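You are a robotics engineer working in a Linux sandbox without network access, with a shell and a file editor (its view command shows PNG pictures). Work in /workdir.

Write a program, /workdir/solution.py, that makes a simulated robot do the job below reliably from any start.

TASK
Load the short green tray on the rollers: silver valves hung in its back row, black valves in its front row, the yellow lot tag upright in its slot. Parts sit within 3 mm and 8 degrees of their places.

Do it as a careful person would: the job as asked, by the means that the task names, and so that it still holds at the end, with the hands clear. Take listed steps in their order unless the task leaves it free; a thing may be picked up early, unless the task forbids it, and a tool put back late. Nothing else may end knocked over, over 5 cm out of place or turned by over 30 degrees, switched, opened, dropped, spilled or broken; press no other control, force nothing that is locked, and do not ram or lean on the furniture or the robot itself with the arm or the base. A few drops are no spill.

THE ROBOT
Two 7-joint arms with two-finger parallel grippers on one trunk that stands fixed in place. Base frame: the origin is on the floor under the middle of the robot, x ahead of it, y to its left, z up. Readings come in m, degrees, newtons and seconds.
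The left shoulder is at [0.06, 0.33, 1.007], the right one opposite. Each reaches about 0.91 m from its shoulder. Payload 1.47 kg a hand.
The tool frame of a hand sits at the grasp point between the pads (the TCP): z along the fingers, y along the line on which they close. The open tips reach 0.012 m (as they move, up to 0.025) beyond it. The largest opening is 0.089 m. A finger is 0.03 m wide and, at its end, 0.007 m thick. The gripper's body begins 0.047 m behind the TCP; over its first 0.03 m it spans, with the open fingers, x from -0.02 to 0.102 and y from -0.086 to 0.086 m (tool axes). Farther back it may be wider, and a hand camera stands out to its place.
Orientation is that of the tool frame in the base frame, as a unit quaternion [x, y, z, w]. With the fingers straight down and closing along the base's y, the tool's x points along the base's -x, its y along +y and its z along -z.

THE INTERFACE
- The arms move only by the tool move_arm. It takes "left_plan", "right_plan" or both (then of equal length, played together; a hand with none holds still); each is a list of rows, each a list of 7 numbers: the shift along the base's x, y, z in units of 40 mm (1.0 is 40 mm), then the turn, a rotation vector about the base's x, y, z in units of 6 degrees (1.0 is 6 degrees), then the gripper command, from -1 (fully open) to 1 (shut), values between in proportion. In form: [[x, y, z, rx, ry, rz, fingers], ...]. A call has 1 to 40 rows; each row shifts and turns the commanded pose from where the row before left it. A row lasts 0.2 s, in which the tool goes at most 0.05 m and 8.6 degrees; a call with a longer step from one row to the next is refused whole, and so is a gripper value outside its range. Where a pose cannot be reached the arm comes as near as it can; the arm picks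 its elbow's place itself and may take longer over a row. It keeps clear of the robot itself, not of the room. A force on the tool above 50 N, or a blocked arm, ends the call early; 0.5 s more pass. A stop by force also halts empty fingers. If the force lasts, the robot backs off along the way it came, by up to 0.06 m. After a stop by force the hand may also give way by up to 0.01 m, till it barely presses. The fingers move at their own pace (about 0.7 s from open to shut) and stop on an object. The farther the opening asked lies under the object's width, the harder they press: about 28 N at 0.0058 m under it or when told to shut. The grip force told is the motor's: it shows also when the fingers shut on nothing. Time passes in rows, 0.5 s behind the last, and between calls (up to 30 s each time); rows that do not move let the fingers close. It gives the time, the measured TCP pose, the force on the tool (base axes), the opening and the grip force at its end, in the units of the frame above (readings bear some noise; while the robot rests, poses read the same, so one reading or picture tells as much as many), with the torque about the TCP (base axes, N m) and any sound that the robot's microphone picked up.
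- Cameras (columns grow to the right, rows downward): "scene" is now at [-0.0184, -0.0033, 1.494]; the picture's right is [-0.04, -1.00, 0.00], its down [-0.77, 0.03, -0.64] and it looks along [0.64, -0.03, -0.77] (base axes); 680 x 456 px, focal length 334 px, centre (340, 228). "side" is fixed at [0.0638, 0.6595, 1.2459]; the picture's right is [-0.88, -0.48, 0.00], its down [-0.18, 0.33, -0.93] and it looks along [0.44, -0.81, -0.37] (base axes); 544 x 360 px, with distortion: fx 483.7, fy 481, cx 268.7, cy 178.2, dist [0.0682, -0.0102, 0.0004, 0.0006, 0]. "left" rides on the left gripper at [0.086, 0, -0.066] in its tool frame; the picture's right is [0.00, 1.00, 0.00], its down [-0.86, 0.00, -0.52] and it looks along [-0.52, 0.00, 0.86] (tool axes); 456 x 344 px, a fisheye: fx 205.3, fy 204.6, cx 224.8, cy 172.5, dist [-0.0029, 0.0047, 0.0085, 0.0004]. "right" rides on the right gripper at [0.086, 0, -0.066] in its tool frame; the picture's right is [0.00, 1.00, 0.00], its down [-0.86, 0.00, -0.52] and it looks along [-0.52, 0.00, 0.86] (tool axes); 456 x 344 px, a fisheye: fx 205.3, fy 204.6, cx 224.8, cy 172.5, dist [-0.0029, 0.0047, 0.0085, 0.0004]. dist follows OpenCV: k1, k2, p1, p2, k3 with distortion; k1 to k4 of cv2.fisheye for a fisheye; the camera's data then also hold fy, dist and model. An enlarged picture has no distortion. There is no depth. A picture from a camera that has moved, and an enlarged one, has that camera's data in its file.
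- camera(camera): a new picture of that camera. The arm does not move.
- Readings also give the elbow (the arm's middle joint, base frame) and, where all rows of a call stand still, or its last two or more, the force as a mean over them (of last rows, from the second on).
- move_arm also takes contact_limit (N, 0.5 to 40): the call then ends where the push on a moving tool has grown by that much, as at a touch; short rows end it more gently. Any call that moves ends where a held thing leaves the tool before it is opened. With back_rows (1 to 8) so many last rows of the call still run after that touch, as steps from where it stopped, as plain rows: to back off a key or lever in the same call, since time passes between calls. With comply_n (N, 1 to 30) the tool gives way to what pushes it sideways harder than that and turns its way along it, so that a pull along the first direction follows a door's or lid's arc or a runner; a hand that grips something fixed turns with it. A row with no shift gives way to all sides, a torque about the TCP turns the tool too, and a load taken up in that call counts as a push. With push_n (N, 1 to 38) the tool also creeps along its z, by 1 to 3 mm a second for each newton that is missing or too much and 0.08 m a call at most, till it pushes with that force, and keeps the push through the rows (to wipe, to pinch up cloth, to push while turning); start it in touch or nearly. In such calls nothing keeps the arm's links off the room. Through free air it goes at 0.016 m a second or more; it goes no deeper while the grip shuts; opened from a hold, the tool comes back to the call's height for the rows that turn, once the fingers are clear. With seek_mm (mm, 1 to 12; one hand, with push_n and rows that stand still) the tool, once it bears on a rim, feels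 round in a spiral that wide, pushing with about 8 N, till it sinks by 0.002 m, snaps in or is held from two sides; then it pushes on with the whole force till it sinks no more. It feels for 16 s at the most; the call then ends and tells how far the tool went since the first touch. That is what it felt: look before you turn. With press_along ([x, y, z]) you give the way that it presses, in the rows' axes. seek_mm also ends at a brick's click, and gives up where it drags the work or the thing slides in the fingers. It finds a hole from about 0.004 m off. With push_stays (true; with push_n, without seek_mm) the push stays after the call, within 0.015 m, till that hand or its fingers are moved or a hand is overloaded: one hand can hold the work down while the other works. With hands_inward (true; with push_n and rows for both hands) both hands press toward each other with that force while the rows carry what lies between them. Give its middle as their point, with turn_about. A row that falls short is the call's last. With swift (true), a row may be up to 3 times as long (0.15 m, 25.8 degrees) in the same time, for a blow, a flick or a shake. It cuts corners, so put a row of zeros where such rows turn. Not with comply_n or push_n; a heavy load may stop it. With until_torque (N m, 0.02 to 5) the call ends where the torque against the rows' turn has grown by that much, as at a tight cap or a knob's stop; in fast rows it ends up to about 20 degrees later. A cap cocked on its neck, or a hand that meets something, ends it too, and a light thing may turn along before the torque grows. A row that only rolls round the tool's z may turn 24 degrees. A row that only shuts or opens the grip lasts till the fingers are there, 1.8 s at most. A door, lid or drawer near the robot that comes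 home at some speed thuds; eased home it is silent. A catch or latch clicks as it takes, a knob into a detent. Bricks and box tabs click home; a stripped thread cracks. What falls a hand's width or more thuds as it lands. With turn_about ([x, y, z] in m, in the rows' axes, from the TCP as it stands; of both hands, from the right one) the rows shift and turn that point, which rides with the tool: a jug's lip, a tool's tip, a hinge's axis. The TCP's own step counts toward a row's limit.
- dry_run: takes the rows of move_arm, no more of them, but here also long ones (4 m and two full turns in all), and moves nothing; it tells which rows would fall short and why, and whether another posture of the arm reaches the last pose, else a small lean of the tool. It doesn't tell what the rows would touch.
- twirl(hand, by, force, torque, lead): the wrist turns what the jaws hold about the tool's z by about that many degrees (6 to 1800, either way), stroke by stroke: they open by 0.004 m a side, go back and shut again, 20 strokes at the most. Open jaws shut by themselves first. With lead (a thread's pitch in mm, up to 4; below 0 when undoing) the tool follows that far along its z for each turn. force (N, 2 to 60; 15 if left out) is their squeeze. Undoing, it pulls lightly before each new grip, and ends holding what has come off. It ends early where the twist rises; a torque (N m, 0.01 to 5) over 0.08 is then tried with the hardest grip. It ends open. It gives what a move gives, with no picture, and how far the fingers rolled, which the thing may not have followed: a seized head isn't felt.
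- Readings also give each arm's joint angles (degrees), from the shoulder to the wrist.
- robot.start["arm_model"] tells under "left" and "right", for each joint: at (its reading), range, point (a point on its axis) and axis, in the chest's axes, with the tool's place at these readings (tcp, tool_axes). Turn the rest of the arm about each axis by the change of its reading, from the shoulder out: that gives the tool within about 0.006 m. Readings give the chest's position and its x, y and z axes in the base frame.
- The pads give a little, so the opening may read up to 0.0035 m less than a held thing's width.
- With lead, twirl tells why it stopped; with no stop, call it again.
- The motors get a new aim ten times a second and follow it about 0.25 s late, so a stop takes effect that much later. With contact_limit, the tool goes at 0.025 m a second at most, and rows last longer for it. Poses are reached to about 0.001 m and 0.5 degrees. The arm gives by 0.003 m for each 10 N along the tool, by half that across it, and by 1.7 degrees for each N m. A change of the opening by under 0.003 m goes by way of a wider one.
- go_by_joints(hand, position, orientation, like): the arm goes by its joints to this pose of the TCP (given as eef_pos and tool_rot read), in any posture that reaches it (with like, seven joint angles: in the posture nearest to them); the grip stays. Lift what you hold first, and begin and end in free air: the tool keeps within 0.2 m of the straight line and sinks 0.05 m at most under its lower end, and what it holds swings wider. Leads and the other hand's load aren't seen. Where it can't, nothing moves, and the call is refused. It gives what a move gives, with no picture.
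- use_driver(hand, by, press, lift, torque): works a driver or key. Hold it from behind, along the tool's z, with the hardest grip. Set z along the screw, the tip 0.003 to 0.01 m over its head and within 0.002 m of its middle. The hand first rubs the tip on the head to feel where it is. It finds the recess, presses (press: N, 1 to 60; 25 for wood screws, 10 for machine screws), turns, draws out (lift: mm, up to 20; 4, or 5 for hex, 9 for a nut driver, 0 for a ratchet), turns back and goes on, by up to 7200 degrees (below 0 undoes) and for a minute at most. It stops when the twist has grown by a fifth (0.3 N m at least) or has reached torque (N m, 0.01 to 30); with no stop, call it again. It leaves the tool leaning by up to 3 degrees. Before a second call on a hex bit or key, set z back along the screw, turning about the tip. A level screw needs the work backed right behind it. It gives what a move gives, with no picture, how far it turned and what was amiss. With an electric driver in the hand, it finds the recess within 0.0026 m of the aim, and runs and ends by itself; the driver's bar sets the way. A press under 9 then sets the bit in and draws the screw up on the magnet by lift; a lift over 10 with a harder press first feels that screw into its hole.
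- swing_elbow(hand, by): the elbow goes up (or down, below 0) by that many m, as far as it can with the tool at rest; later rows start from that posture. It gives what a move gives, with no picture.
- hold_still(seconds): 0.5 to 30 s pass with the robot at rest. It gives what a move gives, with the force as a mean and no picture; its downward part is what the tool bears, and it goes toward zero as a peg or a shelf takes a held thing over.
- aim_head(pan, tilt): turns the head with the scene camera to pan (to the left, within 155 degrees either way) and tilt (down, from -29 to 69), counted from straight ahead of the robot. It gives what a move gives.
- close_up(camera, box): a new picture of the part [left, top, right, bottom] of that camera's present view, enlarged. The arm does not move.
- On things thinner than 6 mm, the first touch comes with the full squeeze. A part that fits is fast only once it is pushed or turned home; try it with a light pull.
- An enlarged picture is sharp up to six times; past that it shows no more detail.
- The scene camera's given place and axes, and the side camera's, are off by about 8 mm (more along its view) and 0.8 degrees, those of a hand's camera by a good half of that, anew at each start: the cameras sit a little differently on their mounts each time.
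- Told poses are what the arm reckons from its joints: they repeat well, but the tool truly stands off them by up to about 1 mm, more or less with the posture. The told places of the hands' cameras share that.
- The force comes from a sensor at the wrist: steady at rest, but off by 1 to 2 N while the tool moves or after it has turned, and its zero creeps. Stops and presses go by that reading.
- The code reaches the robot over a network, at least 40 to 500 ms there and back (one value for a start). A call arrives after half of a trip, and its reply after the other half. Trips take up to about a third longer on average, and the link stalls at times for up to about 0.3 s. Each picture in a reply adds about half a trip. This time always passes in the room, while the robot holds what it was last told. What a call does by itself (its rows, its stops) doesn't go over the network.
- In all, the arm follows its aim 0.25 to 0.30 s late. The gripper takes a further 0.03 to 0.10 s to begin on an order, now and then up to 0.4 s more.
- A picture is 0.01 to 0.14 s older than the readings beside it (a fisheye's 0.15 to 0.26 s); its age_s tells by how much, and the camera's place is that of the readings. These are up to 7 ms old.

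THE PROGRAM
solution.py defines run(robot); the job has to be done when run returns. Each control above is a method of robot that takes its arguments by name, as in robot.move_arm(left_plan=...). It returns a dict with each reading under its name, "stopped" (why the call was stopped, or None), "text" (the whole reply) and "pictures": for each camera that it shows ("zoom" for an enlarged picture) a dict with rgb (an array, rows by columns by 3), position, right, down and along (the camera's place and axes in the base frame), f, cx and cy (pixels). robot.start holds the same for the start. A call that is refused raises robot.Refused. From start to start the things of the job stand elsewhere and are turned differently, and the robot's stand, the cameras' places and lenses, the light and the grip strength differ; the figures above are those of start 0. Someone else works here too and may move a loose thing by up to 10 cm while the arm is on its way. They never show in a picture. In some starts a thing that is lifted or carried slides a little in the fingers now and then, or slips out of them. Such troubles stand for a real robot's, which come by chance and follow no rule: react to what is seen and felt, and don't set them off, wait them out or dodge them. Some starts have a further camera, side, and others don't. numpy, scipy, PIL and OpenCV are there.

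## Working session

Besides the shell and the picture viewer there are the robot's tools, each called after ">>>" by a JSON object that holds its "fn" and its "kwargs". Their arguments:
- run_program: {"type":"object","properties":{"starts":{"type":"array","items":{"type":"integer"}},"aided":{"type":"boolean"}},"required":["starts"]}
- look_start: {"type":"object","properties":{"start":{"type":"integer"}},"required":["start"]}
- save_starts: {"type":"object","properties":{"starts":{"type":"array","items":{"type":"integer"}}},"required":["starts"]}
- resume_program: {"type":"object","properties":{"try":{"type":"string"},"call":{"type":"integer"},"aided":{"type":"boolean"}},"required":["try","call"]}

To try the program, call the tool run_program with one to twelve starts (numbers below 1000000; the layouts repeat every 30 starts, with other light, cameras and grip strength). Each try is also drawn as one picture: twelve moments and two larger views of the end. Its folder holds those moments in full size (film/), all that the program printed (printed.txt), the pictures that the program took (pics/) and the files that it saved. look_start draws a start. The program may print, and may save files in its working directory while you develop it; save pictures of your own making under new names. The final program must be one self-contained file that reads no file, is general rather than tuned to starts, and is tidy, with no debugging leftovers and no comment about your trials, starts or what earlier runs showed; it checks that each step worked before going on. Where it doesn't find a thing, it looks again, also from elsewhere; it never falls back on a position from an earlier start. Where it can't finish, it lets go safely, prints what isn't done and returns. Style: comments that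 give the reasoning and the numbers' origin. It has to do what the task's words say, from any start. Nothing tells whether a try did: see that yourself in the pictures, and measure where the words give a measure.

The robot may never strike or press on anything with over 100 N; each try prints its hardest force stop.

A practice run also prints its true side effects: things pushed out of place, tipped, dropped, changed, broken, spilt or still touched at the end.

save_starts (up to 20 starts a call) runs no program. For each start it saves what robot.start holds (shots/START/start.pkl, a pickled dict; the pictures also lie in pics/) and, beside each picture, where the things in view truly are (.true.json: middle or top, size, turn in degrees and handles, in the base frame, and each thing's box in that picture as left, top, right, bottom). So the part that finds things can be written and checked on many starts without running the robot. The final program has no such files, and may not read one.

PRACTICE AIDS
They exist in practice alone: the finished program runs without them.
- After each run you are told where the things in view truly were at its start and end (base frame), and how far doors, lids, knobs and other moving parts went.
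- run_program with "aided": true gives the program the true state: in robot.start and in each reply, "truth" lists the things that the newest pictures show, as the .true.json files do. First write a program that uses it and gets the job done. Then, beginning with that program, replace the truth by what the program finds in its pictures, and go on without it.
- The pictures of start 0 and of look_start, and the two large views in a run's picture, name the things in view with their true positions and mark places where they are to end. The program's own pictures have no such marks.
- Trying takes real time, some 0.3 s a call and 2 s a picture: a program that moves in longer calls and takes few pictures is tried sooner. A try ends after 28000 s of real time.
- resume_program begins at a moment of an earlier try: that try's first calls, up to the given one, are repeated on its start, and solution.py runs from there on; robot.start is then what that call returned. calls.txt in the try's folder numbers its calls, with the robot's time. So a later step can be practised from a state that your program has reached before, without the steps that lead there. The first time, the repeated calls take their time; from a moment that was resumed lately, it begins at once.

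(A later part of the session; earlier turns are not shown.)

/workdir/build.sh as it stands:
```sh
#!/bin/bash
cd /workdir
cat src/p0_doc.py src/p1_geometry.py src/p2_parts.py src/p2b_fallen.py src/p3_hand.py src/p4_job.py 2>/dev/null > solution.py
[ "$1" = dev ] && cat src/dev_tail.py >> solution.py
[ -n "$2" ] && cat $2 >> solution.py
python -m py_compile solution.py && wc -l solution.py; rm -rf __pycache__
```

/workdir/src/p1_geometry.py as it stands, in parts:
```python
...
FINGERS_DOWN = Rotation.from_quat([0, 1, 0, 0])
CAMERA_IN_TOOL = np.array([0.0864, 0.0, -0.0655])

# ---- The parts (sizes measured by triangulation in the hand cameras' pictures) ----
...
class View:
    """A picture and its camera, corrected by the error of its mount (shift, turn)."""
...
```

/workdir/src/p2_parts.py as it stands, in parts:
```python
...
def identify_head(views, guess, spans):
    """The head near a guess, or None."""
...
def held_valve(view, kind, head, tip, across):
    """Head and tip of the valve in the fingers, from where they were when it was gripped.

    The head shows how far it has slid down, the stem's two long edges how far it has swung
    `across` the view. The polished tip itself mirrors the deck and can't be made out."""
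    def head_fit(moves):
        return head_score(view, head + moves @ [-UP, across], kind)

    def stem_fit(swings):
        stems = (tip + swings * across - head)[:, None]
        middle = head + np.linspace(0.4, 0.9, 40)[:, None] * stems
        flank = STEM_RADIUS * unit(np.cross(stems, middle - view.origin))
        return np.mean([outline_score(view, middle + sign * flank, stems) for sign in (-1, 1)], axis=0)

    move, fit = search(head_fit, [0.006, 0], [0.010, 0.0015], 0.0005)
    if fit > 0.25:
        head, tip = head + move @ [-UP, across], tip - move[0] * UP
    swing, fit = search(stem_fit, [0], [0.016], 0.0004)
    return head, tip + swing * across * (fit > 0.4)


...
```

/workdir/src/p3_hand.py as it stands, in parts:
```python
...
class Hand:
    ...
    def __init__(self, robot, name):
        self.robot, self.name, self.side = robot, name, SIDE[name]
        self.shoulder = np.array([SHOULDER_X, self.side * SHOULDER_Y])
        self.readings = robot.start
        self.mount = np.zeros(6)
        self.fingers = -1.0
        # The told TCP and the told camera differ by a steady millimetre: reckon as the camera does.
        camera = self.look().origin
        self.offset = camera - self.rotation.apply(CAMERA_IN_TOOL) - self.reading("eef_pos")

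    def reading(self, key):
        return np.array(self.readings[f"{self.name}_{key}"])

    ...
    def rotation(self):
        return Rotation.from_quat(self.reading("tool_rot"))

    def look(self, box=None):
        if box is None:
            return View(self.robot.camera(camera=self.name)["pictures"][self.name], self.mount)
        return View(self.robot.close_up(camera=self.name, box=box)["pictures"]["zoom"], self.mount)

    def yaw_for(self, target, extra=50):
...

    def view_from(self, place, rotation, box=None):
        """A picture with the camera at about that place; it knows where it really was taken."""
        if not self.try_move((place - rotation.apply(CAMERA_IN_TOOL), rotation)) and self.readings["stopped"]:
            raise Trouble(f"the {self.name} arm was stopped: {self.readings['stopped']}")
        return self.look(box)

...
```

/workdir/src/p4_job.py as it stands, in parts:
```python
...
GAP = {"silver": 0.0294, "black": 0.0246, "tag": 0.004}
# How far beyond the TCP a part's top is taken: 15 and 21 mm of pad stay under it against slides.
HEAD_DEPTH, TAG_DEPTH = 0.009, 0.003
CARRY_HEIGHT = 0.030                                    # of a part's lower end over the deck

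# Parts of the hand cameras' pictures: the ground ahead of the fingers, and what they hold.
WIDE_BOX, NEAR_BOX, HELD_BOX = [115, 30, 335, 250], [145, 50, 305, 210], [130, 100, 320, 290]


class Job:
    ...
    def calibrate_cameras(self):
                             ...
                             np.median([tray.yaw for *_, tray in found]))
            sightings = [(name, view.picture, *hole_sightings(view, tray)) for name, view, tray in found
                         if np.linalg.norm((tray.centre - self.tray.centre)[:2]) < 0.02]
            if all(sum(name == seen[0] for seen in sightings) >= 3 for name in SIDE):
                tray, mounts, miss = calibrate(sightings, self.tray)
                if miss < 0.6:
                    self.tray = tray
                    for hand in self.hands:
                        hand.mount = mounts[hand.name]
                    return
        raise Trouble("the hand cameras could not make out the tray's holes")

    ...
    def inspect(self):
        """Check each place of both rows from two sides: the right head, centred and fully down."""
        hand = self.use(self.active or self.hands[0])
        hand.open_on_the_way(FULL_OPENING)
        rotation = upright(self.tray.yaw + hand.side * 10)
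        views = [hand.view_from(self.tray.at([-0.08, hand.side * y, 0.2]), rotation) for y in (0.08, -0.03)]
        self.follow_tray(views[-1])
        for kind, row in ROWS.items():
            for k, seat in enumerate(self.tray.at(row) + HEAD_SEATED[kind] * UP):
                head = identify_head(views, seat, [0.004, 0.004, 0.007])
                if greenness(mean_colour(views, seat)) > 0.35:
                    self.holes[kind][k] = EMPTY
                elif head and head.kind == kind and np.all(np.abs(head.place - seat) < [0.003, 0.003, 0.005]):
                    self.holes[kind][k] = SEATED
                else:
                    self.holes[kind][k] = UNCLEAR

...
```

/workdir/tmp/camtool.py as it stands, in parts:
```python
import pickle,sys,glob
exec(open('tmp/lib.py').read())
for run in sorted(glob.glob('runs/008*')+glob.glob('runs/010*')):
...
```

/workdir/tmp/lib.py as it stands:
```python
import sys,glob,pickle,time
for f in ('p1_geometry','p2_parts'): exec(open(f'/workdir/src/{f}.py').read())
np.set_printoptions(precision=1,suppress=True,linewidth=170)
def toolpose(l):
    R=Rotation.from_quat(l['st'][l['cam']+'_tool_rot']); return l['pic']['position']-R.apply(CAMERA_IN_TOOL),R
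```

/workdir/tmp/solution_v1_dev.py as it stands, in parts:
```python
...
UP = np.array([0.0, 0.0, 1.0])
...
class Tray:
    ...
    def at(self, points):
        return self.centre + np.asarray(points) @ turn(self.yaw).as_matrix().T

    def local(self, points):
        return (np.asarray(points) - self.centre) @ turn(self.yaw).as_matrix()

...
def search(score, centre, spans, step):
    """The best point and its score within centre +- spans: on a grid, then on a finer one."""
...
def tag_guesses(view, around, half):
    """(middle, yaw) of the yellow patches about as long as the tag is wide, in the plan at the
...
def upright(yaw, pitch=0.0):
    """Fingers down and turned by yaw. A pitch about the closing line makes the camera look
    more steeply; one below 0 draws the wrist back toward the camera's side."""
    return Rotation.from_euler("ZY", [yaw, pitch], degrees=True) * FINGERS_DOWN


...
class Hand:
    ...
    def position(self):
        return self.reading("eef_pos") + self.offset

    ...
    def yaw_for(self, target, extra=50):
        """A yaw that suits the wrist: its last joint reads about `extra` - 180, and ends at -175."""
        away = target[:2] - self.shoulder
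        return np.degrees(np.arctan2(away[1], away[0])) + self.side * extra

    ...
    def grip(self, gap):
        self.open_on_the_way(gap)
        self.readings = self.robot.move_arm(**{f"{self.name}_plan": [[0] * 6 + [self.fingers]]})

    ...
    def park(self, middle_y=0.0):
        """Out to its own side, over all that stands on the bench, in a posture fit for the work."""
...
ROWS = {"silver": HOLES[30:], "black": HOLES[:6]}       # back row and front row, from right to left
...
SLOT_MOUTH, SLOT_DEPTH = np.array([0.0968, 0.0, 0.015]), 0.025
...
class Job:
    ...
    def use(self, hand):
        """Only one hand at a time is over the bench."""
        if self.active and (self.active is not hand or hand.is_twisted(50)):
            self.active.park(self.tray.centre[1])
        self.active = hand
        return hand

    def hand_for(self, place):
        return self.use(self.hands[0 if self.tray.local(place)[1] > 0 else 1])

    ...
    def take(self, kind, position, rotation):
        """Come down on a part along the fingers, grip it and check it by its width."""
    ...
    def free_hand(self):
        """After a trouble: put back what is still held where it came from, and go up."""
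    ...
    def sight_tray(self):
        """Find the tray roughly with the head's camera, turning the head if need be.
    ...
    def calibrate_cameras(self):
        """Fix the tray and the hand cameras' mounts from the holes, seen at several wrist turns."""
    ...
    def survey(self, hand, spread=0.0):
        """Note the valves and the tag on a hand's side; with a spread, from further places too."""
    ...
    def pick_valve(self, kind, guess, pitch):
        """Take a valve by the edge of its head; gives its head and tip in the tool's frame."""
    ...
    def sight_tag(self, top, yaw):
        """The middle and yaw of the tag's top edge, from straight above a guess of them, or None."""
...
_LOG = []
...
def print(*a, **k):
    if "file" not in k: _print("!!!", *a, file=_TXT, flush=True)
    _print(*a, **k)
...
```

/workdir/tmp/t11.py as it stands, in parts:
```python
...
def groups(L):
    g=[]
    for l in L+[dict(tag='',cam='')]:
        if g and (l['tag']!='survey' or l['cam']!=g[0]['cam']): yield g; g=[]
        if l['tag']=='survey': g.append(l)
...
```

```bash
cd /workdir && grep -h 'calibrate (' runs/010_start3[45]/dev.txt | cut -c1-200; python - <<'EOF'
import pickle,glob,json
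print(sorted(glob.glob('runs/010_start35/pics/*'))[:6])
EOF
for s in 35 38; do echo == $s; awk '/inspect camera/{c++} c==2 && /fit_head/' runs/010_start$s/dev.txt | head -24 | cut -c14-60 | paste - - ; done
```

```text
   > calibrate ([529.5, -37.2, 879.6], np.float64(0.2), [[0.9, -0.6, -7.3, -14.5, 4.0, 4.3], [-0.8, 4.0, 8.9, 0.6, -3.2, -1.3]], np.float64(0.15))
   > calibrate ([479.8, 13.4, 879.5], np.float64(-0.01), [[-0.4, 4.6, -1.9, 15.9, -1.1, 1.6], [-1.1, 1.2, -19.5, -5.4, -4.5, -2.4]], np.float64(0.24))
['runs/010_start35/pics/000_left.json', 'runs/010_start35/pics/000_left.png', 'runs/010_start35/pics/000_right.json', 'runs/010_start35/pics/000_right.png', 'runs/010_start35/pics/000_scene.json', 'runs/010_start35/pics/000_scene.png']
== 35
 silver [-0.3, -0.7, 1.0] 0.97	 black [-1.0, 0.0, 1.4] 0.89
 silver [0.7, -0.3, 0.9] 0.96	 black [-0.9, 0.5, 2.5] 0.86
 silver [-0.2, -0.7, 0.2] 0.94	 black [-1.4, -0.7, 1.2] 0.86
 silver [2.4, 1.1, -3.3] 0.97	 black [3.0, 1.8, -4.2] 0.89
 silver [3.1, 2.3, -3.8] 0.96	 black [2.5, 1.9, -3.5] 0.88
 silver [3.8, 3.0, -5.1] 0.95	 black [2.8, 2.3, -4.2] 0.89
 silver [0.9, -3.5, -2.4] 0.73	 black [-0.7, -0.9, 0.4] 0.92
 silver [0.5, -1.8, -4.2] 0.63	 black [-0.4, -1.4, -1.2] 0.92
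 silver [0.5, -0.7, -3.5] 0.65	 black [-0.4, -0.7, -0.9] 0.91
 silver [0.9, 0.5, -4.2] 0.63	 black [-0.2, 0.2, -1.6] 0.91
 silver [0.9, 1.8, -5.6] 0.67	 black [0.7, 1.6, -4.0] 0.93
 silver [0.7, 3.5, -5.8] 0.72	 black [0.2, 1.6, -2.6] 0.91
== 38
 silver [-1.8, 0.9, 2.6] 0.94	 black [-3.5, 2.6, 4.9] 0.82
 silver [-1.2, 0.9, 4.0] 0.96	 black [-3.1, 1.9, 6.3] 0.88
 silver [-4.0, -0.3, 5.6] 0.96	 black [-4.9, -0.7, 5.6] 0.92
 silver [-1.0, 0.5, 2.6] 0.95	 black [-0.5, 1.2, 1.4] 0.83
 silver [-0.5, 1.1, 1.4] 0.96	 black [-2.6, -0.5, 3.3] 0.89
 silver [-2.1, 0.3, 2.5] 0.96	 black [-3.7, -0.7, 3.1] 0.94
 silver [1.4, -2.6, -4.9] 0.7	 black [-0.2, -0.5, -0.9] 0.91
 silver [1.4, -4.4, -7.7] 0.6	 black [-0.5, -0.2, 0.0] 0.92
 silver [0.3, 1.4, -5.8] 0.59	 black [-0.2, 0.0, 1.0] 0.92
 silver [-1.2, 1.4, -2.6] 0.58	 black [-1.0, 0.0, 1.4] 0.92
 silver [0.5, 1.4, -7.3] 0.6	 black [-1.2, -1.1, 2.6] 0.93
 silver [-0.2, 1.9, -1.6] 0.72	 black [-0.7, -0.4, 1.6] 0.92
```

```bash
cd /workdir && cat > tmp/slides.py <<'EOF'
import re,glob,sys
for run in sorted(sum([glob.glob('runs/'+a+'*') for a in sys.argv[1:]],[])):
    last=None; out=[]
    for l in open(run+'/dev.txt'):
        m=re.search(r"^(\d+) (\S+) move .*gap (\S+) j.*?\('(\w+)', \[(-?\d+), (-?\d+), (-?\d+)\], (\d+)",l)
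        if not m: continue
        n,w,gap,k,x,y,z,t=m.groups(); v=(int(x),int(y),int(z))
        if w.endswith('take/grip'): last=v; step=0; continue
        if 'release' in w or 'take' in w or 'check' in w: last=None
        if last:
            step+=1
            if max(abs(a-b) for a,b in zip(v,last))>=3: out.append(f"{k}@{n}/step{step}:{tuple(a-b for a,b in zip(v,last))}")
            last=v if float(gap)>0.002 else None
    if out: print(run[5:],*out)
EOF
python tmp/slides.py 006 007 008 010
```

```text
006_start0 bla@258/step2:(-2, -1, 122) bla@260/step3:(2, 0, -13) bla@261/step4:(1, 0, -14) bla@262/step5:(-1, 0, 27) bla@265/step7:(7, -2, -12) bla@266/step8:(2, 2, -15) bla@267/step9:(-10, 0, 27) bla@269/step10:(-6, 1, -12) bla@270/step11:(-4, 2, -13) bla@271/step12:(14, -1, -96) bla@307/step1:(-1, -1, 7) bla@383/step2:(-4, -2, 122) bla@385/step3:(0, 0, -10) bla@386/step4:(1, 1, -15) bla@387/step5:(-1, 0, 27) bla@390/step7:(7, -2, -13) bla@391/step8:(5, -1, -13) bla@392/step9:(-8, 3, 26) bla@394/step10:(-8, -1, -12) bla@395/step11:(-1, -1, -18) bla@396/step12:(13, 2, -93) bla@397/step13:(-3, 1, 0) bla@456/step1:(-1, 0, 3) bla@471/step13:(-3, 0, 0)
007_start10 bla@199/step1:(2, 4, 97) yel@252/step1:(1, -3, 91)
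008_start11 bla@142/step1:(-2, 2, 6)
008_start2 sil@115/step1:(-3, 0, 2)
010_start32 bla@158/step2:(-1, 0, 4)
010_start33 bla@146/step4:(0, 0, 4)
010_start35 sil@119/step4:(-3, 1, -1)
010_start36 sil@86/step1:(-2, -3, 5)
010_start37 bla@129/step1:(1, 1, 9)
010_start38 sil@58/step1:(-1, -4, 9) bla@158/step2:(1, 0, 4)
010_start39 sil@101/step1:(-1, -1, 7) bla@200/step1:(0, -1, 10)
010_start40 bla@143/step2:(0, 1, 3) bla@200/step2:(0, 0, 3)
010_start41 sil@86/step1:(-4, 2, 6) sil@90/step4:(4, 1, 0) sil@114/step1:(-2, -2, 77) yel@250/step2:(0, 0, 7)
```

```bash
cd /workdir && grep -A7 '^87 ' runs/010_start41/dev.txt | cut -c1-190; python - <<'EOF'
p='src/p3_hand.py'; s=open(p).read()
s=s.replace('''        # The told TCP and the told camera differ by a steady millimetre: reckon as the camera does.
        camera = self.look().origin
        self.offset = camera - self.rotation.apply(CAMERA_IN_TOOL) - self.reading("eef_pos")
''','''        self.offset = np.zeros(3)
        self.shots = []     # for each picture: the tool's axes, and the way from the TCP to the camera
        picture = self.look().picture
        self.camera = self.rotation.inv().apply(self.shots[0][1])
        self.centre, self.focal = np.array([picture["cx"], picture["cy"]]), picture["f"]
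''')
s=s.replace('''    def look(self, box=None):
        if box is None:
            return View(self.robot.camera(camera=self.name)["pictures"][self.name], self.mount)
        return View(self.robot.close_up(camera=self.name, box=box)["pictures"]["zoom"], self.mount)
''','''    def look(self, part=None):
        """A whole picture, or a close-up of the part (how far below its middle, half size)."""
        if part is None:
            picture = self.robot.camera(camera=self.name)["pictures"][self.name]
        else:
            corners = self.centre + self.focal * (np.array([0, part[0]]) + [[-part[1]], [part[1]]])
            box = corners.round().astype(int).ravel().tolist()
            picture = self.robot.close_up(camera=self.name, box=box)["pictures"]["zoom"]
        self.shots.append((self.rotation.as_matrix(), picture["position"] - self.reading("eef_pos")))
        return View(picture, self.mount)

    def reckon_as_camera(self):
        """The TCP's reading is a steady millimetre off the camera's. Shots at several wrist
        turns tell that offset, fixed in the base, from the camera's place, fixed in the tool."""
        terms = np.vstack([np.hstack([np.eye(3), axes]) for axes, _ in self.shots])
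        fit = np.linalg.lstsq(terms, np.concatenate([way for _, way in self.shots]), rcond=None)[0]
        self.offset = np.clip(fit[:3], -0.0015, 0.0015)
''')
s=s.replace("def view_from(self, place, rotation, box=None):","def view_from(self, place, rotation, part=None):").replace("return self.look(box)","return self.look(part)")
s=s.replace("rotation.apply(CAMERA_IN_TOOL)","rotation.apply(self.camera)")
open(p,'w').write(s)
p='src/p1_geometry.py'; s=open(p).read()
s=s.replace("CAMERA_IN_TOOL = np.array([0.0864, 0.0, -0.0655])\n","")
open(p,'w').write(s)
p='tmp/lib.py'; s=open(p).read()
s=s.replace("def toolpose","CAMERA_IN_TOOL = np.array([0.0864, 0.0, -0.0655])\ndef toolpose"); open(p,'w').write(s)
p='src/p4_job.py'; s=open(p).read()
s=s.replace('''# Parts of the hand cameras' pictures: the ground ahead of the fingers, and what they hold.
WIDE_BOX, NEAR_BOX, HELD_BOX = [115, 30, 335, 250], [145, 50, 305, 210], [130, 100, 320, 290]
''','''# Parts of the hand cameras' pictures (in radians): the ground ahead of the fingers, and what they hold.
WIDE_PART, NEAR_PART, HELD_PART = (-0.16, 0.535), (-0.21, 0.39), (0.11, 0.46)
''').replace("_BOX","_PART")
s=s.replace("                        hand.mount = mounts[hand.name]\n","                        hand.mount = mounts[hand.name]\n                        hand.reckon_as_camera()\n")
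s=s.replace("identify_head(views, seat, [0.004, 0.004, 0.007])","identify_head(views, seat, [0.006, 0.006, 0])")
s=s.replace("np.all(np.abs(head.place - seat) < [0.003, 0.003, 0.005])","np.linalg.norm(head.place - seat) < 0.0035")
s=s.replace('''# How far beyond the TCP a part's top is taken: 15 and 21 mm of pad stay under it against slides.
HEAD_DEPTH, TAG_DEPTH = 0.009, 0.003''','''# A part's top is taken this far beyond the TCP: 20 mm of pad stay under it against slides.
GRIP_DEPTH = 0.003''').replace("HEAD_DEPTH","GRIP_DEPTH").replace("TAG_DEPTH","GRIP_DEPTH")
open(p,'w').write(s)
p='src/p2_parts.py'; s=open(p).read()
s=s.replace("search(head_fit, [0.006, 0], [0.010, 0.0015], 0.0005)","search(head_fit, [0.008, 0], [0.012, 0.0015], 0.0005)")
open(p,'w').write(s)
EOF
cat > tmp/off.py <<'EOF'
import pickle,sys,glob
exec(open('tmp/lib.py').read())
E=[]
for run in sorted(glob.glob('runs/008*')+glob.glob('runs/010*')):
    L=pickle.load(open(run+'/log.pkl','rb'))
    for cam in('left','right'):
        S=[(Rotation.from_quat(e['st'][cam+'_tool_rot']).as_matrix(),e['pic']['position']-e['st'][cam+'_eef_pos']) for e in L if e['cam']==cam]
        f=lambda S:np.linalg.lstsq(np.vstack([np.hstack([np.eye(3),a]) for a,_ in S]),np.concatenate([b for _,b in S]),rcond=None)[0][:3]*1000
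        E.append(np.r_[f(S[:5])-f(S),f(S[:5])])
print(np.mean(E,0),np.std(E,0),np.abs(E).max(0))
EOF
python tmp/off.py
```

```text
87 hang_valve/carry move r 141.6 [ 0.4367 -0.2429  1.013 ] [-7  0  0] F [1.5, -0.8, -0.8] gap 0.0296 j [  17  -18   -4  128   -1   70 -160] ez 1.3021 ('sil', [-4, 2, 62], 6) 
88 hang_valve close_up right log 28
   > shifted_tray [0.2, -0.6, 0.0]
   > held_valve ([0.0, 0.1, -5.4], [0.6, 4.8, -5.3])
89 hang_valve/carry move r 143.1 [ 0.4369 -0.243   1.0071] [-7  0 -2] F [1.6, -0.6, -0.8] gap 0.0296 j [  17  -17   -2  128   -3   70 -157] ez 1.303 ('sil', [-5, 2, 62], 5) 
90 hang_valve/feel_to move r 147.9 [ 0.4367 -0.2432  0.9063] [-7  0 -2] F [-0.1, 0.0, -0.3] gap 0.0296 j [  17  -11   -3  139   -4   52 -157] ez 1.305 ('sil', [-1, 3, 62], 1) 
91 hang_valve/release/grip move r 149.0 [ 0.4367 -0.2431  0.9065] [-7  0 -3] F [-0.3, 0.0, 0.1] gap 0.0384 j [  17  -11   -2  139   -4   52 -156] ez 1.3051 ('sil', [-2, 3, 69], 1) 
92 hang_valve/release/rise_to move r 150.3 [ 0.4369 -0.2436  0.9526] [-7  0 -3] F [-0.1, 0.0, -0.4] gap 0.0384 j [  17  -14   -3  134   -4   61 -157] ez 1.3038 ('sil', [-2, 5, 116], 1) 
[-0.  -0.  -0.   0.  -0.  -0.8] [0.1 0.2 0.4 0.5 0.6 0.6] [0.4 0.6 0.9 1.  1.2 1.9]
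```

```bash
cd /workdir && cat > tmp/exp_drop.py <<'EOF'

def _drop(robot):
    job = Job(robot)
    for hand in job.hands: hand.park()
    job.tray = job.sight_tray(); job.calibrate_cameras()
    for hand in reversed(job.hands): job.survey(hand)
    def show(tag, name, near):
        robot.hold_still(seconds=1)
        T = [t for t in robot.camera(camera=job.active.name)["truth"] if name in t["name"]]
        t = min(T, key=lambda t: np.linalg.norm(np.array(t["centre"])[:2] - near[:2]))
        print(tag, np.round(1000*(np.array(t["centre"]) - near)), t.get("tilt"))
    carry = job.carry
    heads = sorted([h for h in job.heads if h.kind != "red" and h.score > 0.6], key=lambda h: -h.place[1])[:12]
    for k, found in enumerate(heads):
        h = [0.05, 0.065, 0.08, 0.095, 0.11, 0.125][k % 6]
        hand = job.hand_for(found.place)
        job.carry = lambda a, b, step: carry(a, (a[0] + (h - 0.04) * UP, a[1]), step=step)
        try: job.pick_valve(found.kind, found.place, 0)
        except Trouble as e: print(e); continue
        hand.grip(0.045); job.taken = None
        show(f"{found.kind} {h}", found.kind, found.place - 0.047 * UP)
    job.carry = carry
    top, yaw = job.tag_guesses[0]
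    for h in (0.035, 0.05, 0.07, 0.09, 0.125):
        hand = job.hand_for(top); f = job.sight_tag(top, yaw)
        if not f: break
        top, yaw = f; rot = upright(yaw + hand.side*90)
        job.take("tag", top + 0.003*UP, rot); job.carry((top + (0.003+h)*UP, rot), step=0.02); hand.grip(0.02); job.taken = None
        show(f"tag {h}", "tag", top - 0.0325*UP)
    job.use(None)
_run = _drop
EOF
./build.sh dev tmp/exp_drop.py
```

```text
1115 solution.py
```

>>> {"fn": "run_program", "kwargs": {"starts": [7,35], "aided": true}}

```text
start 7: the program ran to its end; ended at 270 s after 194 calls; force stops 0; side effects: none; picture: runs/011_start7/film.png
truly, at the start (base frame, m): silver inlet valve middle [0.282, 0.327, 0.834], turned -180.0 degrees; black exhaust valve middle [0.282, 0.275, 0.834], turned -180.0 degrees; black exhaust valve middle [0.282, 0.223, 0.834], turned -180.0 degrees; silver inlet valve middle [0.282, 0.171, 0.834], turned -180.0 degrees; silver inlet valve middle [0.347, 0.249, 0.834], turned -180.0 degrees; black exhaust valve middle [0.347, 0.197, 0.834], turned -180.0 degrees; black exhaust valve middle [0.282, -0.249, 0.834], turned -180.0 degrees; silver inlet valve middle [0.282, -0.301, 0.834], turned -180.0 degrees; silver inlet valve middle [0.282, -0.353, 0.834], turned -180.0 degrees; black exhaust valve middle [0.347, -0.275, 0.834], turned -180.0 degrees; black exhaust valve middle [0.347, -0.327, 0.834], turned -180.0 degrees; silver inlet valve middle [0.347, -0.379, 0.834], turned -180.0 degrees; yellow lot tag middle [0.4, -0.325, 0.822], turned -90.0 degrees; leaflet middle [0.602, -0.037, 0.989], turned -90.0 degrees; short green tray middle [0.337, -0.037, 0.835], turned -90.0 degrees; red reject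 valve middle [0.282, -0.405, 0.834], turned -180.0 degrees
truly, at the end (base frame, m): silver inlet valve middle [0.283, 0.324, 0.834], turned 176.0 degrees; black exhaust valve middle [0.283, 0.272, 0.834], turned -163.0 degrees; black exhaust valve middle [0.283, 0.221, 0.834], turned -177.0 degrees; silver inlet valve middle [0.283, 0.168, 0.834], turned -163.0 degrees; silver inlet valve middle [0.348, 0.246, 0.834], turned -175.0 degrees; black exhaust valve middle [0.348, 0.194, 0.834], turned -175.0 degrees; black exhaust valve middle [0.284, -0.253, 0.834], turned -165.0 degrees; silver inlet valve middle [0.284, -0.305, 0.834], turned -177.0 degrees; silver inlet valve middle [0.283, -0.357, 0.834], turned -180.0 degrees; black exhaust valve middle [0.349, -0.279, 0.834], turned 173.0 degrees; black exhaust valve middle [0.343, -0.331, 0.834], turned -166.0 degrees; silver inlet valve middle [0.349, -0.383, 0.834], turned 165.0 degrees; yellow lot tag middle [0.401, -0.329, 0.822], turned -90.0 degrees; red reject valve middle [0.347, 0.299, 0.834], turned -180.0 degrees; red reject valve middle [0.282, -0.408, 0.834], turned 180.0 degrees; valve carrier middle [0.331, -0.328, 0.798], turned -90.0 degrees
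truly, parts that move: seventh track roller turns from 0 (shut) to 360 (open) degrees: -0 at the start, -0 to -0 on the way, -0 at the end; eighth track roller turns from 0 (shut) to 360 (open) degrees: -0 at the start, -0 to -0 on the way, -0 at the end; ninth track roller turns from 0 (shut) to 360 (open) degrees: -0 at the start, -0 to -0 on the way, -0 at the end; sixth track roller turns from 0 (shut) to 360 (open) degrees: -0 at the start, -0 to -0 on the way, -0 at the end; fourth track roller turns from 0 (shut) to 360 (open) degrees: -0 at the start, -10.5 to -0 on the way, -10.4 at the end; third track roller turns from 0 (shut) to 360 (open) degrees: -0 at the start, -10.6 to -0 on the way, -10.6 at the end; eleventh track roller turns from 0 (shut) to 360 (open) degrees: -0 at the start, -4.4 to -0 on the way, -4.4 at the end; twelfth track roller turns from 0 (shut) to 360 (open) degrees: -0 at the start, -2 to -0 on the way, -2 at the end
silver 0.05 [-1. -0.  1.] 6
black 0.065 [-1. -1.  1.] 6
silver 0.08 [-2.  0.  1.] 6
black 0.095 [-1.  0.  1.] 5
black 0.11 [-1.  0.  1.] 5
silver 0.125 [-1. -1.  1.] 6
black 0.05 [-1. -1.  1.] 7
black 0.065 [-1. -0.  1.] 7
silver 0.08 [-0. -0.  1.] 7
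black 0.095 [-7.  0.  1.] 7
silver 0.11 [-1. -1.  1.] 7
silver 0.125 [-1. -1.  1.] 7
tag 0.035 [-1.  1.  0.] 0
tag 0.05 [-1.  1.  0.] 0
tag 0.07 [-0.  0.  0.] 0
tag 0.09 [-1.  0.  0.] 0
tag 0.125 [0. 0. 0.] 0

start 35: the program crashed; ended at 239 s after 182 calls; force stops 0; side effects: none; picture: runs/011_start35/film.png
truly, at the start (base frame, m): silver inlet valve middle [0.432, 0.377, 0.834], turned -180.0 degrees; black exhaust valve middle [0.432, 0.325, 0.834], turned -180.0 degrees; black exhaust valve middle [0.432, 0.273, 0.834], turned -180.0 degrees; silver inlet valve middle [0.432, 0.221, 0.834], turned -180.0 degrees; silver inlet valve middle [0.497, 0.299, 0.834], turned -180.0 degrees; black exhaust valve middle [0.497, 0.247, 0.834], turned -180.0 degrees; black exhaust valve middle [0.432, -0.199, 0.834], turned -180.0 degrees; silver inlet valve middle [0.432, -0.251, 0.834], turned -180.0 degrees; silver inlet valve middle [0.432, -0.303, 0.834], turned -180.0 degrees; black exhaust valve middle [0.497, -0.225, 0.834], turned -180.0 degrees; black exhaust valve middle [0.497, -0.277, 0.834], turned -180.0 degrees; silver inlet valve middle [0.497, -0.329, 0.834], turned -180.0 degrees; yellow lot tag middle [0.55, -0.275, 0.822], turned -90.0 degrees; short green tray middle [0.488, 0.013, 0.835], turned -90.0 degrees; red reject valve middle [0.497, 0.351, 0.834], turned -180.0 degrees; red reject valve middle [0.432, -0.355, 0.834], turned -180.0 degrees
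truly, at the end (base frame, m): silver inlet valve middle [0.432, 0.376, 0.834], turned -179.0 degrees; black exhaust valve middle [0.433, 0.324, 0.834], turned 169.0 degrees; black exhaust valve middle [0.433, 0.272, 0.834], turned -166.0 degrees; silver inlet valve middle [0.433, 0.22, 0.834], turned 173.0 degrees; silver inlet valve middle [0.498, 0.298, 0.834], turned 179.0 degrees; black exhaust valve middle [0.498, 0.246, 0.834], turned -153.0 degrees; black exhaust valve middle [0.433, -0.201, 0.834], turned -162.0 degrees; silver inlet valve middle [0.433, -0.253, 0.834], turned 157.0 degrees; silver inlet valve middle [0.433, -0.305, 0.834], turned -168.0 degrees; black exhaust valve middle [0.498, -0.226, 0.834], turned 165.0 degrees; black exhaust valve middle [0.498, -0.279, 0.834], turned 171.0 degrees; silver inlet valve middle [0.498, -0.33, 0.834], turned -146.0 degrees; yellow lot tag middle [0.55, -0.276, 0.822], turned -90.0 degrees; red reject valve middle [0.432, -0.356, 0.834], turned -180.0 degrees; valve carrier middle [0.48, -0.276, 0.798], turned -90.0 degrees; fourth track roller middle [0.557, -0.274, 0.76], turned to -1.8 degrees (shut 0.0, open 360.0)
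truly, parts that move: eighth track roller turns from 0 (shut) to 360 (open) degrees: -0 at the start, -0 to -0 on the way, -0 at the end; ninth track roller turns from 0 (shut) to 360 (open) degrees: -0 at the start, -0 to -0 on the way, -0 at the end; seventh track roller turns from 0 (shut) to 360 (open) degrees: -0 at the start, -0 to -0 on the way, -0 at the end; sixth track roller turns from 0 (shut) to 360 (open) degrees: -0 at the start, -0 to -0 on the way, -0 at the end; fifth track roller turns from 0 (shut) to 360 (open) degrees: -0 at the start, -0.1 to 0.1 on the way, -0.1 at the end; fourth track roller turns from 0 (shut) to 360 (open) degrees: -0 at the start, -1.8 to -0 on the way, -1.8 at the end; third track roller turns from 0 (shut) to 360 (open) degrees: -0 at the start, -1.8 to -0 on the way, -1.8 at the end; eleventh track roller turns from 0 (shut) to 360 (open) degrees: -0 at the start, -1 to -0 on the way, -1 at the end
silver 0.05 [-3.  1.  1.] 5
black 0.065 [-1.  1.  1.] 6
silver 0.08 [-3.  1.  1.] 6
black 0.095 [-1.  1.  1.] 7
black 0.11 [-2.  3.  1.] 6
silver 0.125 [-2.  2.  1.] 5
black 0.05 [-1.  0.  1.] 7
black 0.065 [-1.  1.  1.] 7
silver 0.08 [-1. -0.  1.] 7
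black 0.095 [-1.  1.  1.] 7
silver 0.11 [-1. -0.  1.] 7
silver 0.125 [-1.  1.  1.] 6
tag 0.035 [0. 0. 0.] 0
tag 0.05 [0. 1. 0.] 0
tag 0.07 [1. 1. 0.] 0
Traceback (most recent call last):
  File "solution.py", line 1082, in run
    _run(_Robot(robot))
    ~~~~^^^^^^^^^^^^^^^
  File "solution.py", line 1112, in _drop
    job.take("tag", top + 0.003*UP, rot); job.carry((top + (0.003+h)*UP, rot), step=0.02); hand.grip(0.02); job.taken = None
                                          ~~~~~~~~~^^^^^^^^^^^^^^^^^^^^^^^^^^^^^^^^^^^^^^
  File "solution.py", line 663, in carry
    raise Trouble(f"the {self.taken[0]} part left the fingers")
<run_path>.Trouble: the tag part left the fingers
```

```bash
cd /workdir && tail -3 runs/011_start35/dev.txt | cut -c1-260; awk '/!!! Try/{f=1} f' runs/010_start41/dev.txt | grep -v 'fit_head\|inspect' | head -32 | cut -c1-150 | grep -n '>' ; grep 'survey_heads' runs/007_start10/dev.txt | cut -c1-400
```

```text
180 _drop/take/feel_to move r 236.0 [ 0.5503 -0.2758  0.8581] [-90   0   0] F [-0.2, 0.0, -0.1] gap 0.022 j [  2  12   5 121  -2  47 -82] ez 1.2819 ('yel', [1, 0, 36], 0) 
181 _drop/take/grip move r 237.0 [ 0.5502 -0.2758  0.8581] [-90   0   0] F [-0.3, -0.2, -0.1] gap 0.004 j [  2  12   5 121  -2  47 -82] ez 1.2819 ('yel', [1, 0, 36], 0) 
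182 _drop/carry move r 238.9 [ 0.5505 -0.2772  0.9472] [-90   0   0] F [0.0, 0.0, -0.3] gap 0.0 j [  1   6   5 114   0  61 -83] ez 1.2941 ('yel', [1, -1, 125], 0) STOP stopped in row 6 (right hand): the held thing left the tool; the commanded pose is now the m
3:   > shifted_tray [-0.4, -0.4, 0.0]
15:   > survey_heads [('b', [332.9, 120.0], 0.77), ('b', [332.9, 172.3], 0.74), ('b', [398.2, 93.4], 0.74), ('r', [399.0, 197.8], 0.69)]
16:   > tag_guesses []
17:   > tag_guesses []
18:   > tag_guesses []
19:   > tag_guesses []
20:   > tag_guesses []
32:   > survey_heads [('r', [332.3, -507.1], 0.73), ('b', [332.4, -350.8], 0.7), ('s', [397.7, -484.2], 0.83), ('b', [398.5, -429.4], 0.62), ('b', [398.0
   > survey_heads [('r', [333.2, -508.0], 0.61), ('s', [333.6, -455.2], 0.86), ('s', [333.7, -402.7], 0.82), ('b', [333.4, -350.9], 0.75), ('s', [399.3, -481.3], 0.86), ('b', [399.2, -429.6], 0.75), ('b', [398.8, -376.9], 0.76)]
   > survey_heads [('s', [334.3, 68.1], 0.87), ('b', [333.8, 121.0], 0.78), ('b', [334.2, 173.2], 0.78), ('s', [334.6, 225.4], 0.86), ('b', [400.3, 93.8], 0.75), ('s', [400.1, 146.9], 0.89), ('r', [399.9, 198.9], 0.7)]
   > survey_heads [('b', [323.7, 182.4], 0.69), ('r', [400.4, 197.4], 0.72)]
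   > survey_heads []
```

```bash
cd /workdir && cat > tmp/exp_drop2.py <<'EOF'

def _drop(robot):
    job = Job(robot)
    for hand in job.hands: hand.park()
    job.tray = job.sight_tray(); job.calibrate_cameras()
    for hand in reversed(job.hands): job.survey(hand)
    rng = np.random.default_rng(int(abs(robot.start["left_eef_pos"][0]) * 1e4))
    heads = [h for h in job.heads if h.kind != "red" and h.score > 0.6]
    n = {}
    def fling(hand, goal, rot, frac):
        shift, spin = goal - hand.position, (rot * hand.rotation.inv()).as_rotvec(degrees=True)
        count = int(1 + max(np.linalg.norm(shift) / 0.03, np.linalg.norm(spin) / 8)); k = int(frac * count)
        rows = [[*(shift / count / 0.04), *(spin / count / 6), 1.0 if i < k else -0.1] for i in range(min(count, k + 3))]
        hand.fingers = -0.1
        hand.readings = robot.move_arm(**{hand.name + "_plan": rows}); job.taken = None
        robot.hold_still(seconds=2)
    for found in sorted(heads, key=lambda h: (job.tray.local(h.place)[1] < 0, h.kind != "silver", abs(job.tray.local(h.place)[1]))):
        hand = job.hand_for(found.place); k = n[hand.side, found.kind] = n.get((hand.side, found.kind), -1) + 1
        hole = job.tray.at(ROWS[found.kind][(5 - k) if hand.side > 0 else k])
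        yaw = job.tray.yaw + hand.side * max(0, hand.side * (hand.yaw_for(hole, 20) - job.tray.yaw))
        try: job.pick_valve(found.kind, found.place, 0)
        except Trouble as e: print(e); job.free_hand(); continue
        fling(hand, np.array([*hole[:2], hand.position[2]]), upright(yaw), rng.uniform(0, 0.95))
    top, yaw = job.tag_guesses[0]
    hand = job.hand_for(top); f = job.sight_tag(top, yaw)
    if f:
        top, yaw = f; rot = upright(yaw + hand.side*90)
        job.take("tag", top + 0.003*UP, rot); job.carry((top + 0.128*UP, rot), step=0.02)
        fling(hand, np.array([*job.tray.at(SLOT_MOUTH)[:2], hand.position[2]]), rot, rng.uniform(0, 0.95))
    T = {}
    for hand in job.hands:
        job.use(hand)
        for y in (0.3, 0.15, 0.0):
            place = job.tray.at([0, hand.side * y, 0.22])
            hand.view_from(place, upright(hand.yaw_for(place, 60), 20), WIDE_PART)
            for t in _LOG[-1]["truth"]:
                if t["name"].split()[0] in ("silver", "black", "yellow"): T[tuple(np.round(t["centre"], 2))] = t
    for t in T.values(): print(t["name"][:3], np.round(1000 * job.tray.local(t["centre"])).astype(int), t.get("tilt"), end="; ")
    job.use(None)
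    robot.close_up(camera="scene", box=[100, 60, 580, 380])
_run = _drop
EOF
./build.sh dev tmp/exp_drop2.py
```

```text
1125 solution.py
```

>>> {"fn": "run_program", "kwargs": {"starts": [7,5,8], "aided": true}}

```text
start 7: the program ran to its end; ended at 273 s after 160 calls; force stops 0; side effects: first inlet on the floor; first exhaust on the floor; picture: runs/012_start7/film.png
truly, at the start (base frame, m): silver inlet valve middle [0.282, 0.327, 0.834], turned -180.0 degrees; black exhaust valve middle [0.282, 0.275, 0.834], turned -180.0 degrees; black exhaust valve middle [0.282, 0.223, 0.834], turned -180.0 degrees; silver inlet valve middle [0.282, 0.171, 0.834], turned -180.0 degrees; silver inlet valve middle [0.347, 0.249, 0.834], turned -180.0 degrees; black exhaust valve middle [0.347, 0.197, 0.834], turned -180.0 degrees; black exhaust valve middle [0.282, -0.249, 0.834], turned -180.0 degrees; silver inlet valve middle [0.282, -0.301, 0.834], turned -180.0 degrees; silver inlet valve middle [0.282, -0.353, 0.834], turned -180.0 degrees; black exhaust valve middle [0.347, -0.275, 0.834], turned -180.0 degrees; black exhaust valve middle [0.347, -0.327, 0.834], turned -180.0 degrees; silver inlet valve middle [0.347, -0.379, 0.834], turned -180.0 degrees; yellow lot tag middle [0.4, -0.325, 0.822], turned -90.0 degrees; leaflet middle [0.602, -0.037, 0.989], turned -90.0 degrees; short green tray middle [0.337, -0.037, 0.835], turned -90.0 degrees; red reject valve middle [0.282, -0.405, 0.834], turned -180.0 degrees
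truly, at the end (base frame, m): silver inlet valve middle [0.343, 0.177, 0.795], turned 54.0 degrees; black exhaust valve middle [0.283, 0.177, 0.834], turned -117.0 degrees; black exhaust valve middle [0.277, 0.123, 0.849], turned 165.0 degrees; silver inlet valve middle [0.344, 0.079, 0.009], turned -26.0 degrees; silver inlet valve middle [0.348, 0.255, 0.834], turned 179.0 degrees; black exhaust valve middle [0.206, 0.112, 0.756], turned 126.0 degrees; black exhaust valve middle [0.271, -0.12, 0.883], turned 179.0 degrees; silver inlet valve middle [0.383, -0.266, 0.789], turned 78.0 degrees; silver inlet valve middle [0.363, -0.235, 0.79], turned -58.0 degrees; black exhaust valve middle [0.227, -0.155, 0.008], turned -30.0 degrees; black exhaust valve middle [0.317, -0.205, 0.787], turned -77.0 degrees; silver inlet valve middle [0.327, -0.209, 0.779], turned -3.0 degrees; yellow lot tag middle [0.414, -0.182, 0.922], turned -90.0 degrees; red reject valve middle [0.347, 0.303, 0.834], turned -180.0 degrees; red reject valve middle [0.282, -0.408, 0.834], turned -180.0 degrees; valve carrier middle [0.33, -0.328, 0.798], turned -90.0 degrees
truly, parts that move: seventh track roller turns from 0 (shut) to 360 (open) degrees: -0 at the start, -0.3 to -0 on the way, -0.3 at the end; eighth track roller turns from 0 (shut) to 360 (open) degrees: -0 at the start, -5.7 to -0 on the way, -0.3 at the end; ninth track roller turns from 0 (shut) to 360 (open) degrees: -0 at the start, -5.6 to -0 on the way, -5.6 at the end; sixth track roller turns from 0 (shut) to 360 (open) degrees: -0 at the start, -5.1 to -0 on the way, -0.3 at the end; fourth track roller turns from 0 (shut) to 360 (open) degrees: -0 at the start, -9.9 to 0.2 on the way, -9.9 at the end; third track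 roller turns from 0 (shut) to 360 (open) degrees: -0 at the start, -9.9 to 0.2 on the way, -9.9 at the end; eleventh track roller turns from 0 (shut) to 360 (open) degrees: -0 at the start, -0 to 10.7 on the way, 6.1 at the end; twelfth track roller turns from 0 (shut) to 360 (open) degrees: -0 at the start, -0 to 9 on the way, 5.6 at the end
sil [ 13 214 -84] 83; bla [-47 214 -45] 7; bla [-53 160 -30] 1; sil [  14  116 -870] 83; sil [ 18 292 -45] 7; bla [-124  148 -123] 106; bla [-59 -83   4] 89; sil [  53 -229  -90] 90; sil [  33 -198  -89] 89; bla [-103 -119 -871] 84; bla [ -13 -168  -92] 79; sil [  -3 -172 -100] 180; yel [  84 -145   43] 0;

start 5: the program ran to its end; ended at 275 s after 161 calls; force stops 0; side effects: first inlet on the floor; first exhaust on the floor; picture: runs/012_start5/film.png
truly, at the start (base frame, m): silver inlet valve middle [0.432, 0.377, 0.834], turned -180.0 degrees; black exhaust valve middle [0.432, 0.325, 0.834], turned -180.0 degrees; black exhaust valve middle [0.432, 0.273, 0.834], turned -180.0 degrees; silver inlet valve middle [0.432, 0.221, 0.834], turned -180.0 degrees; silver inlet valve middle [0.497, 0.299, 0.834], turned -180.0 degrees; black exhaust valve middle [0.497, 0.247, 0.834], turned -180.0 degrees; black exhaust valve middle [0.432, -0.199, 0.834], turned -180.0 degrees; silver inlet valve middle [0.432, -0.251, 0.834], turned -180.0 degrees; silver inlet valve middle [0.432, -0.303, 0.834], turned -180.0 degrees; black exhaust valve middle [0.497, -0.225, 0.834], turned -180.0 degrees; black exhaust valve middle [0.497, -0.277, 0.834], turned -180.0 degrees; silver inlet valve middle [0.497, -0.329, 0.834], turned -180.0 degrees; yellow lot tag middle [0.55, -0.275, 0.822], turned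 -90.0 degrees; short green tray middle [0.488, 0.013, 0.835], turned -90.0 degrees; red reject valve middle [0.497, 0.351, 0.834], turned -180.0 degrees; valve carrier middle [0.48, 0.301, 0.798], turned -90.0 degrees
truly, at the end (base frame, m): silver inlet valve middle [0.536, 0.047, 0.885], turned 178.0 degrees; black exhaust valve middle [0.433, 0.222, 0.834], turned 164.0 degrees; black exhaust valve middle [0.43, 0.18, 0.836], turned 160.0 degrees; silver inlet valve middle [0.479, 0.05, 0.009], turned 176.0 degrees; silver inlet valve middle [0.556, 0.237, 0.808], turned 124.0 degrees; black exhaust valve middle [0.498, 0.253, 0.834], turned -165.0 degrees; black exhaust valve middle [0.425, -0.202, 0.825], turned -175.0 degrees; silver inlet valve middle [0.433, -0.255, 0.834], turned 159.0 degrees; silver inlet valve middle [0.522, -0.113, 0.894], turned 153.0 degrees; black exhaust valve middle [0.07, 0.475, 0.008], turned -94.0 degrees; black exhaust valve middle [0.498, -0.279, 0.834], turned -170.0 degrees; silver inlet valve middle [0.538, -0.046, 0.837], turned -90.0 degrees; yellow lot tag middle [0.552, -0.186, 0.816], turned 26.0 degrees; red reject valve middle [0.432, -0.358, 0.834], turned -180.0 degrees; red reject valve middle [0.497, 0.352, 0.834], turned -180.0 degrees; valve carrier middle [0.48, 0.302, 0.798], turned -90.0 degrees
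truly, parts that move: eighth track roller turns from 0 (shut) to 360 (open) degrees: -0 at the start, -7.9 to -0 on the way, -7.9 at the end; ninth track roller turns from 0 (shut) to 360 (open) degrees: -0 at the start, -2.7 to -0 on the way, -2.7 at the end; seventh track roller turns from 0 (shut) to 360 (open) degrees: -0 at the start, -9.8 to -0 on the way, -7.9 at the end; sixth track roller turns from 0 (shut) to 360 (open) degrees: -0 at the start, -9.1 to -0 on the way, -7.9 at the end; fifth track roller turns from 0 (shut) to 360 (open) degrees: -0 at the start, -10.7 to -0 on the way, -10.6 at the end; fourth track roller turns from 0 (shut) to 360 (open) degrees: -0 at the start, -10.7 to -0 on the way, -10.7 at the end; third track roller turns from 0 (shut) to 360 (open) degrees: -0 at the start, -10.7 to -0 on the way, -10.6 at the end; eleventh track roller turns from 0 (shut) to 360 (open) degrees: -0 at the start, -0 to 1.7 on the way, 1.7 at the end
sil [57 35  6] 87; bla [-46 210 -45] 6; bla [-49 168 -43] 180; sil [   0   38 -870] 83; sil [ 77 225 -71] 65; bla [ 19 241 -45] 7; bla [ -55 -214  -54] 86; sil [ -47 -267  -45] 7; sil [  42 -125   15] 88; bla [-408  464 -871] 84; bla [  18 -291  -45] 5; sil [ 58 -58 -42] 2; yel [  72 -198  -63] 90;

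start 8: the program ran to its end; ended at 280 s after 161 calls; force stops 0; side effects: first inlet on the floor; first inlet on the floor; first exhaust on the floor; first exhaust on the floor; first inlet on the floor; picture: runs/012_start8/film.png
truly, at the start (base frame, m): silver inlet valve middle [0.332, 0.427, 0.834], turned -180.0 degrees; black exhaust valve middle [0.332, 0.375, 0.834], turned -180.0 degrees; black exhaust valve middle [0.332, 0.323, 0.834], turned -180.0 degrees; silver inlet valve middle [0.332, 0.271, 0.834], turned -180.0 degrees; silver inlet valve middle [0.397, 0.349, 0.834], turned -180.0 degrees; black exhaust valve middle [0.397, 0.297, 0.834], turned -180.0 degrees; black exhaust valve middle [0.332, -0.149, 0.834], turned -180.0 degrees; silver inlet valve middle [0.332, -0.201, 0.834], turned -180.0 degrees; silver inlet valve middle [0.332, -0.253, 0.834], turned -180.0 degrees; black exhaust valve middle [0.397, -0.175, 0.834], turned -180.0 degrees; black exhaust valve middle [0.397, -0.227, 0.834], turned -180.0 degrees; silver inlet valve middle [0.397, -0.279, 0.834], turned -180.0 degrees; yellow lot tag middle [0.45, -0.225, 0.822], turned -90.0 degrees; red reject valve middle [0.332, -0.305, 0.834], turned -180.0 degrees; short green tray middle [0.388, 0.063, 0.835], turned -90.0 degrees; valve carrier middle [0.38, -0.225, 0.798], turned -90.0 degrees
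truly, at the end (base frame, m): silver inlet valve middle [0.437, 0.075, 0.889], turned 166.0 degrees; black exhaust valve middle [0.331, 0.048, 0.884], turned 18.0 degrees; black exhaust valve middle [0.35, 0.099, 0.884], turned -108.0 degrees; silver inlet valve middle [0.681, 0.121, 0.048], turned -74.0 degrees; silver inlet valve middle [0.397, 0.49, 0.009], turned -23.0 degrees; black exhaust valve middle [0.649, 0.024, 0.008], turned -91.0 degrees; black exhaust valve middle [0.326, -0.097, 0.849], turned 166.0 degrees; silver inlet valve middle [0.484, -0.075, 0.773], turned 38.0 degrees; silver inlet valve middle [0.37, -0.168, 0.795], turned 148.0 degrees; black exhaust valve middle [0.392, -0.179, 0.834], turned -166.0 degrees; black exhaust valve middle [0.651, 0.156, 0.008], turned 155.0 degrees; silver inlet valve middle [0.583, -0.437, 0.048], turned 82.0 degrees; yellow lot tag middle [0.45, -0.228, 0.822], turned -91.0 degrees; red reject valve middle [0.332, -0.308, 0.834], turned -180.0 degrees; red reject valve middle [0.397, 0.4, 0.834], turned -180.0 degrees; valve carrier middle [0.38, -0.228, 0.798], turned -90.0 degrees
truly, parts that move: eighth track roller turns from 0 (shut) to 360 (open) degrees: -0 at the start, -1.8 to 0.2 on the way, 0.2 at the end; ninth track roller turns from 0 (shut) to 360 (open) degrees: -0 at the start, -1.6 to -0 on the way, -1.6 at the end; seventh track roller turns from 0 (shut) to 360 (open) degrees: -0 at the start, -1.8 to 0.2 on the way, 0.2 at the end; sixth track roller turns from 0 (shut) to 360 (open) degrees: -0 at the start, -1.1 to -0 on the way, -0.1 at the end; fifth track roller turns from 0 (shut) to 360 (open) degrees: -0 at the start, -10.4 to -0 on the way, -10.3 at the end; fourth track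 roller turns from 0 (shut) to 360 (open) degrees: -0 at the start, -10.3 to -0 on the way, -10.3 at the end; third track roller turns from 0 (shut) to 360 (open) degrees: -0 at the start, -10.3 to -0 on the way, -10.3 at the end; eleventh track roller turns from 0 (shut) to 360 (open) degrees: -0 at the start, -2.9 to -0 on the way, -2.8 at the end
sil [57 12  8] 83; bla [-49 -15   3] 88; bla [-30  36   3] 89; sil [ 301   59 -833] 180; sil [  16  427 -872] 83; bla [ 269  -38 -873] 84; bla [ -54 -160  -32] 0; sil [ 104 -138 -108] 155; sil [ -10 -231  -86] 83; bla [  12 -242  -47] 7; bla [ 271   94 -873] 84; sil [ 204 -499 -833] 180; yel [  70 -291  -59] 0;
```

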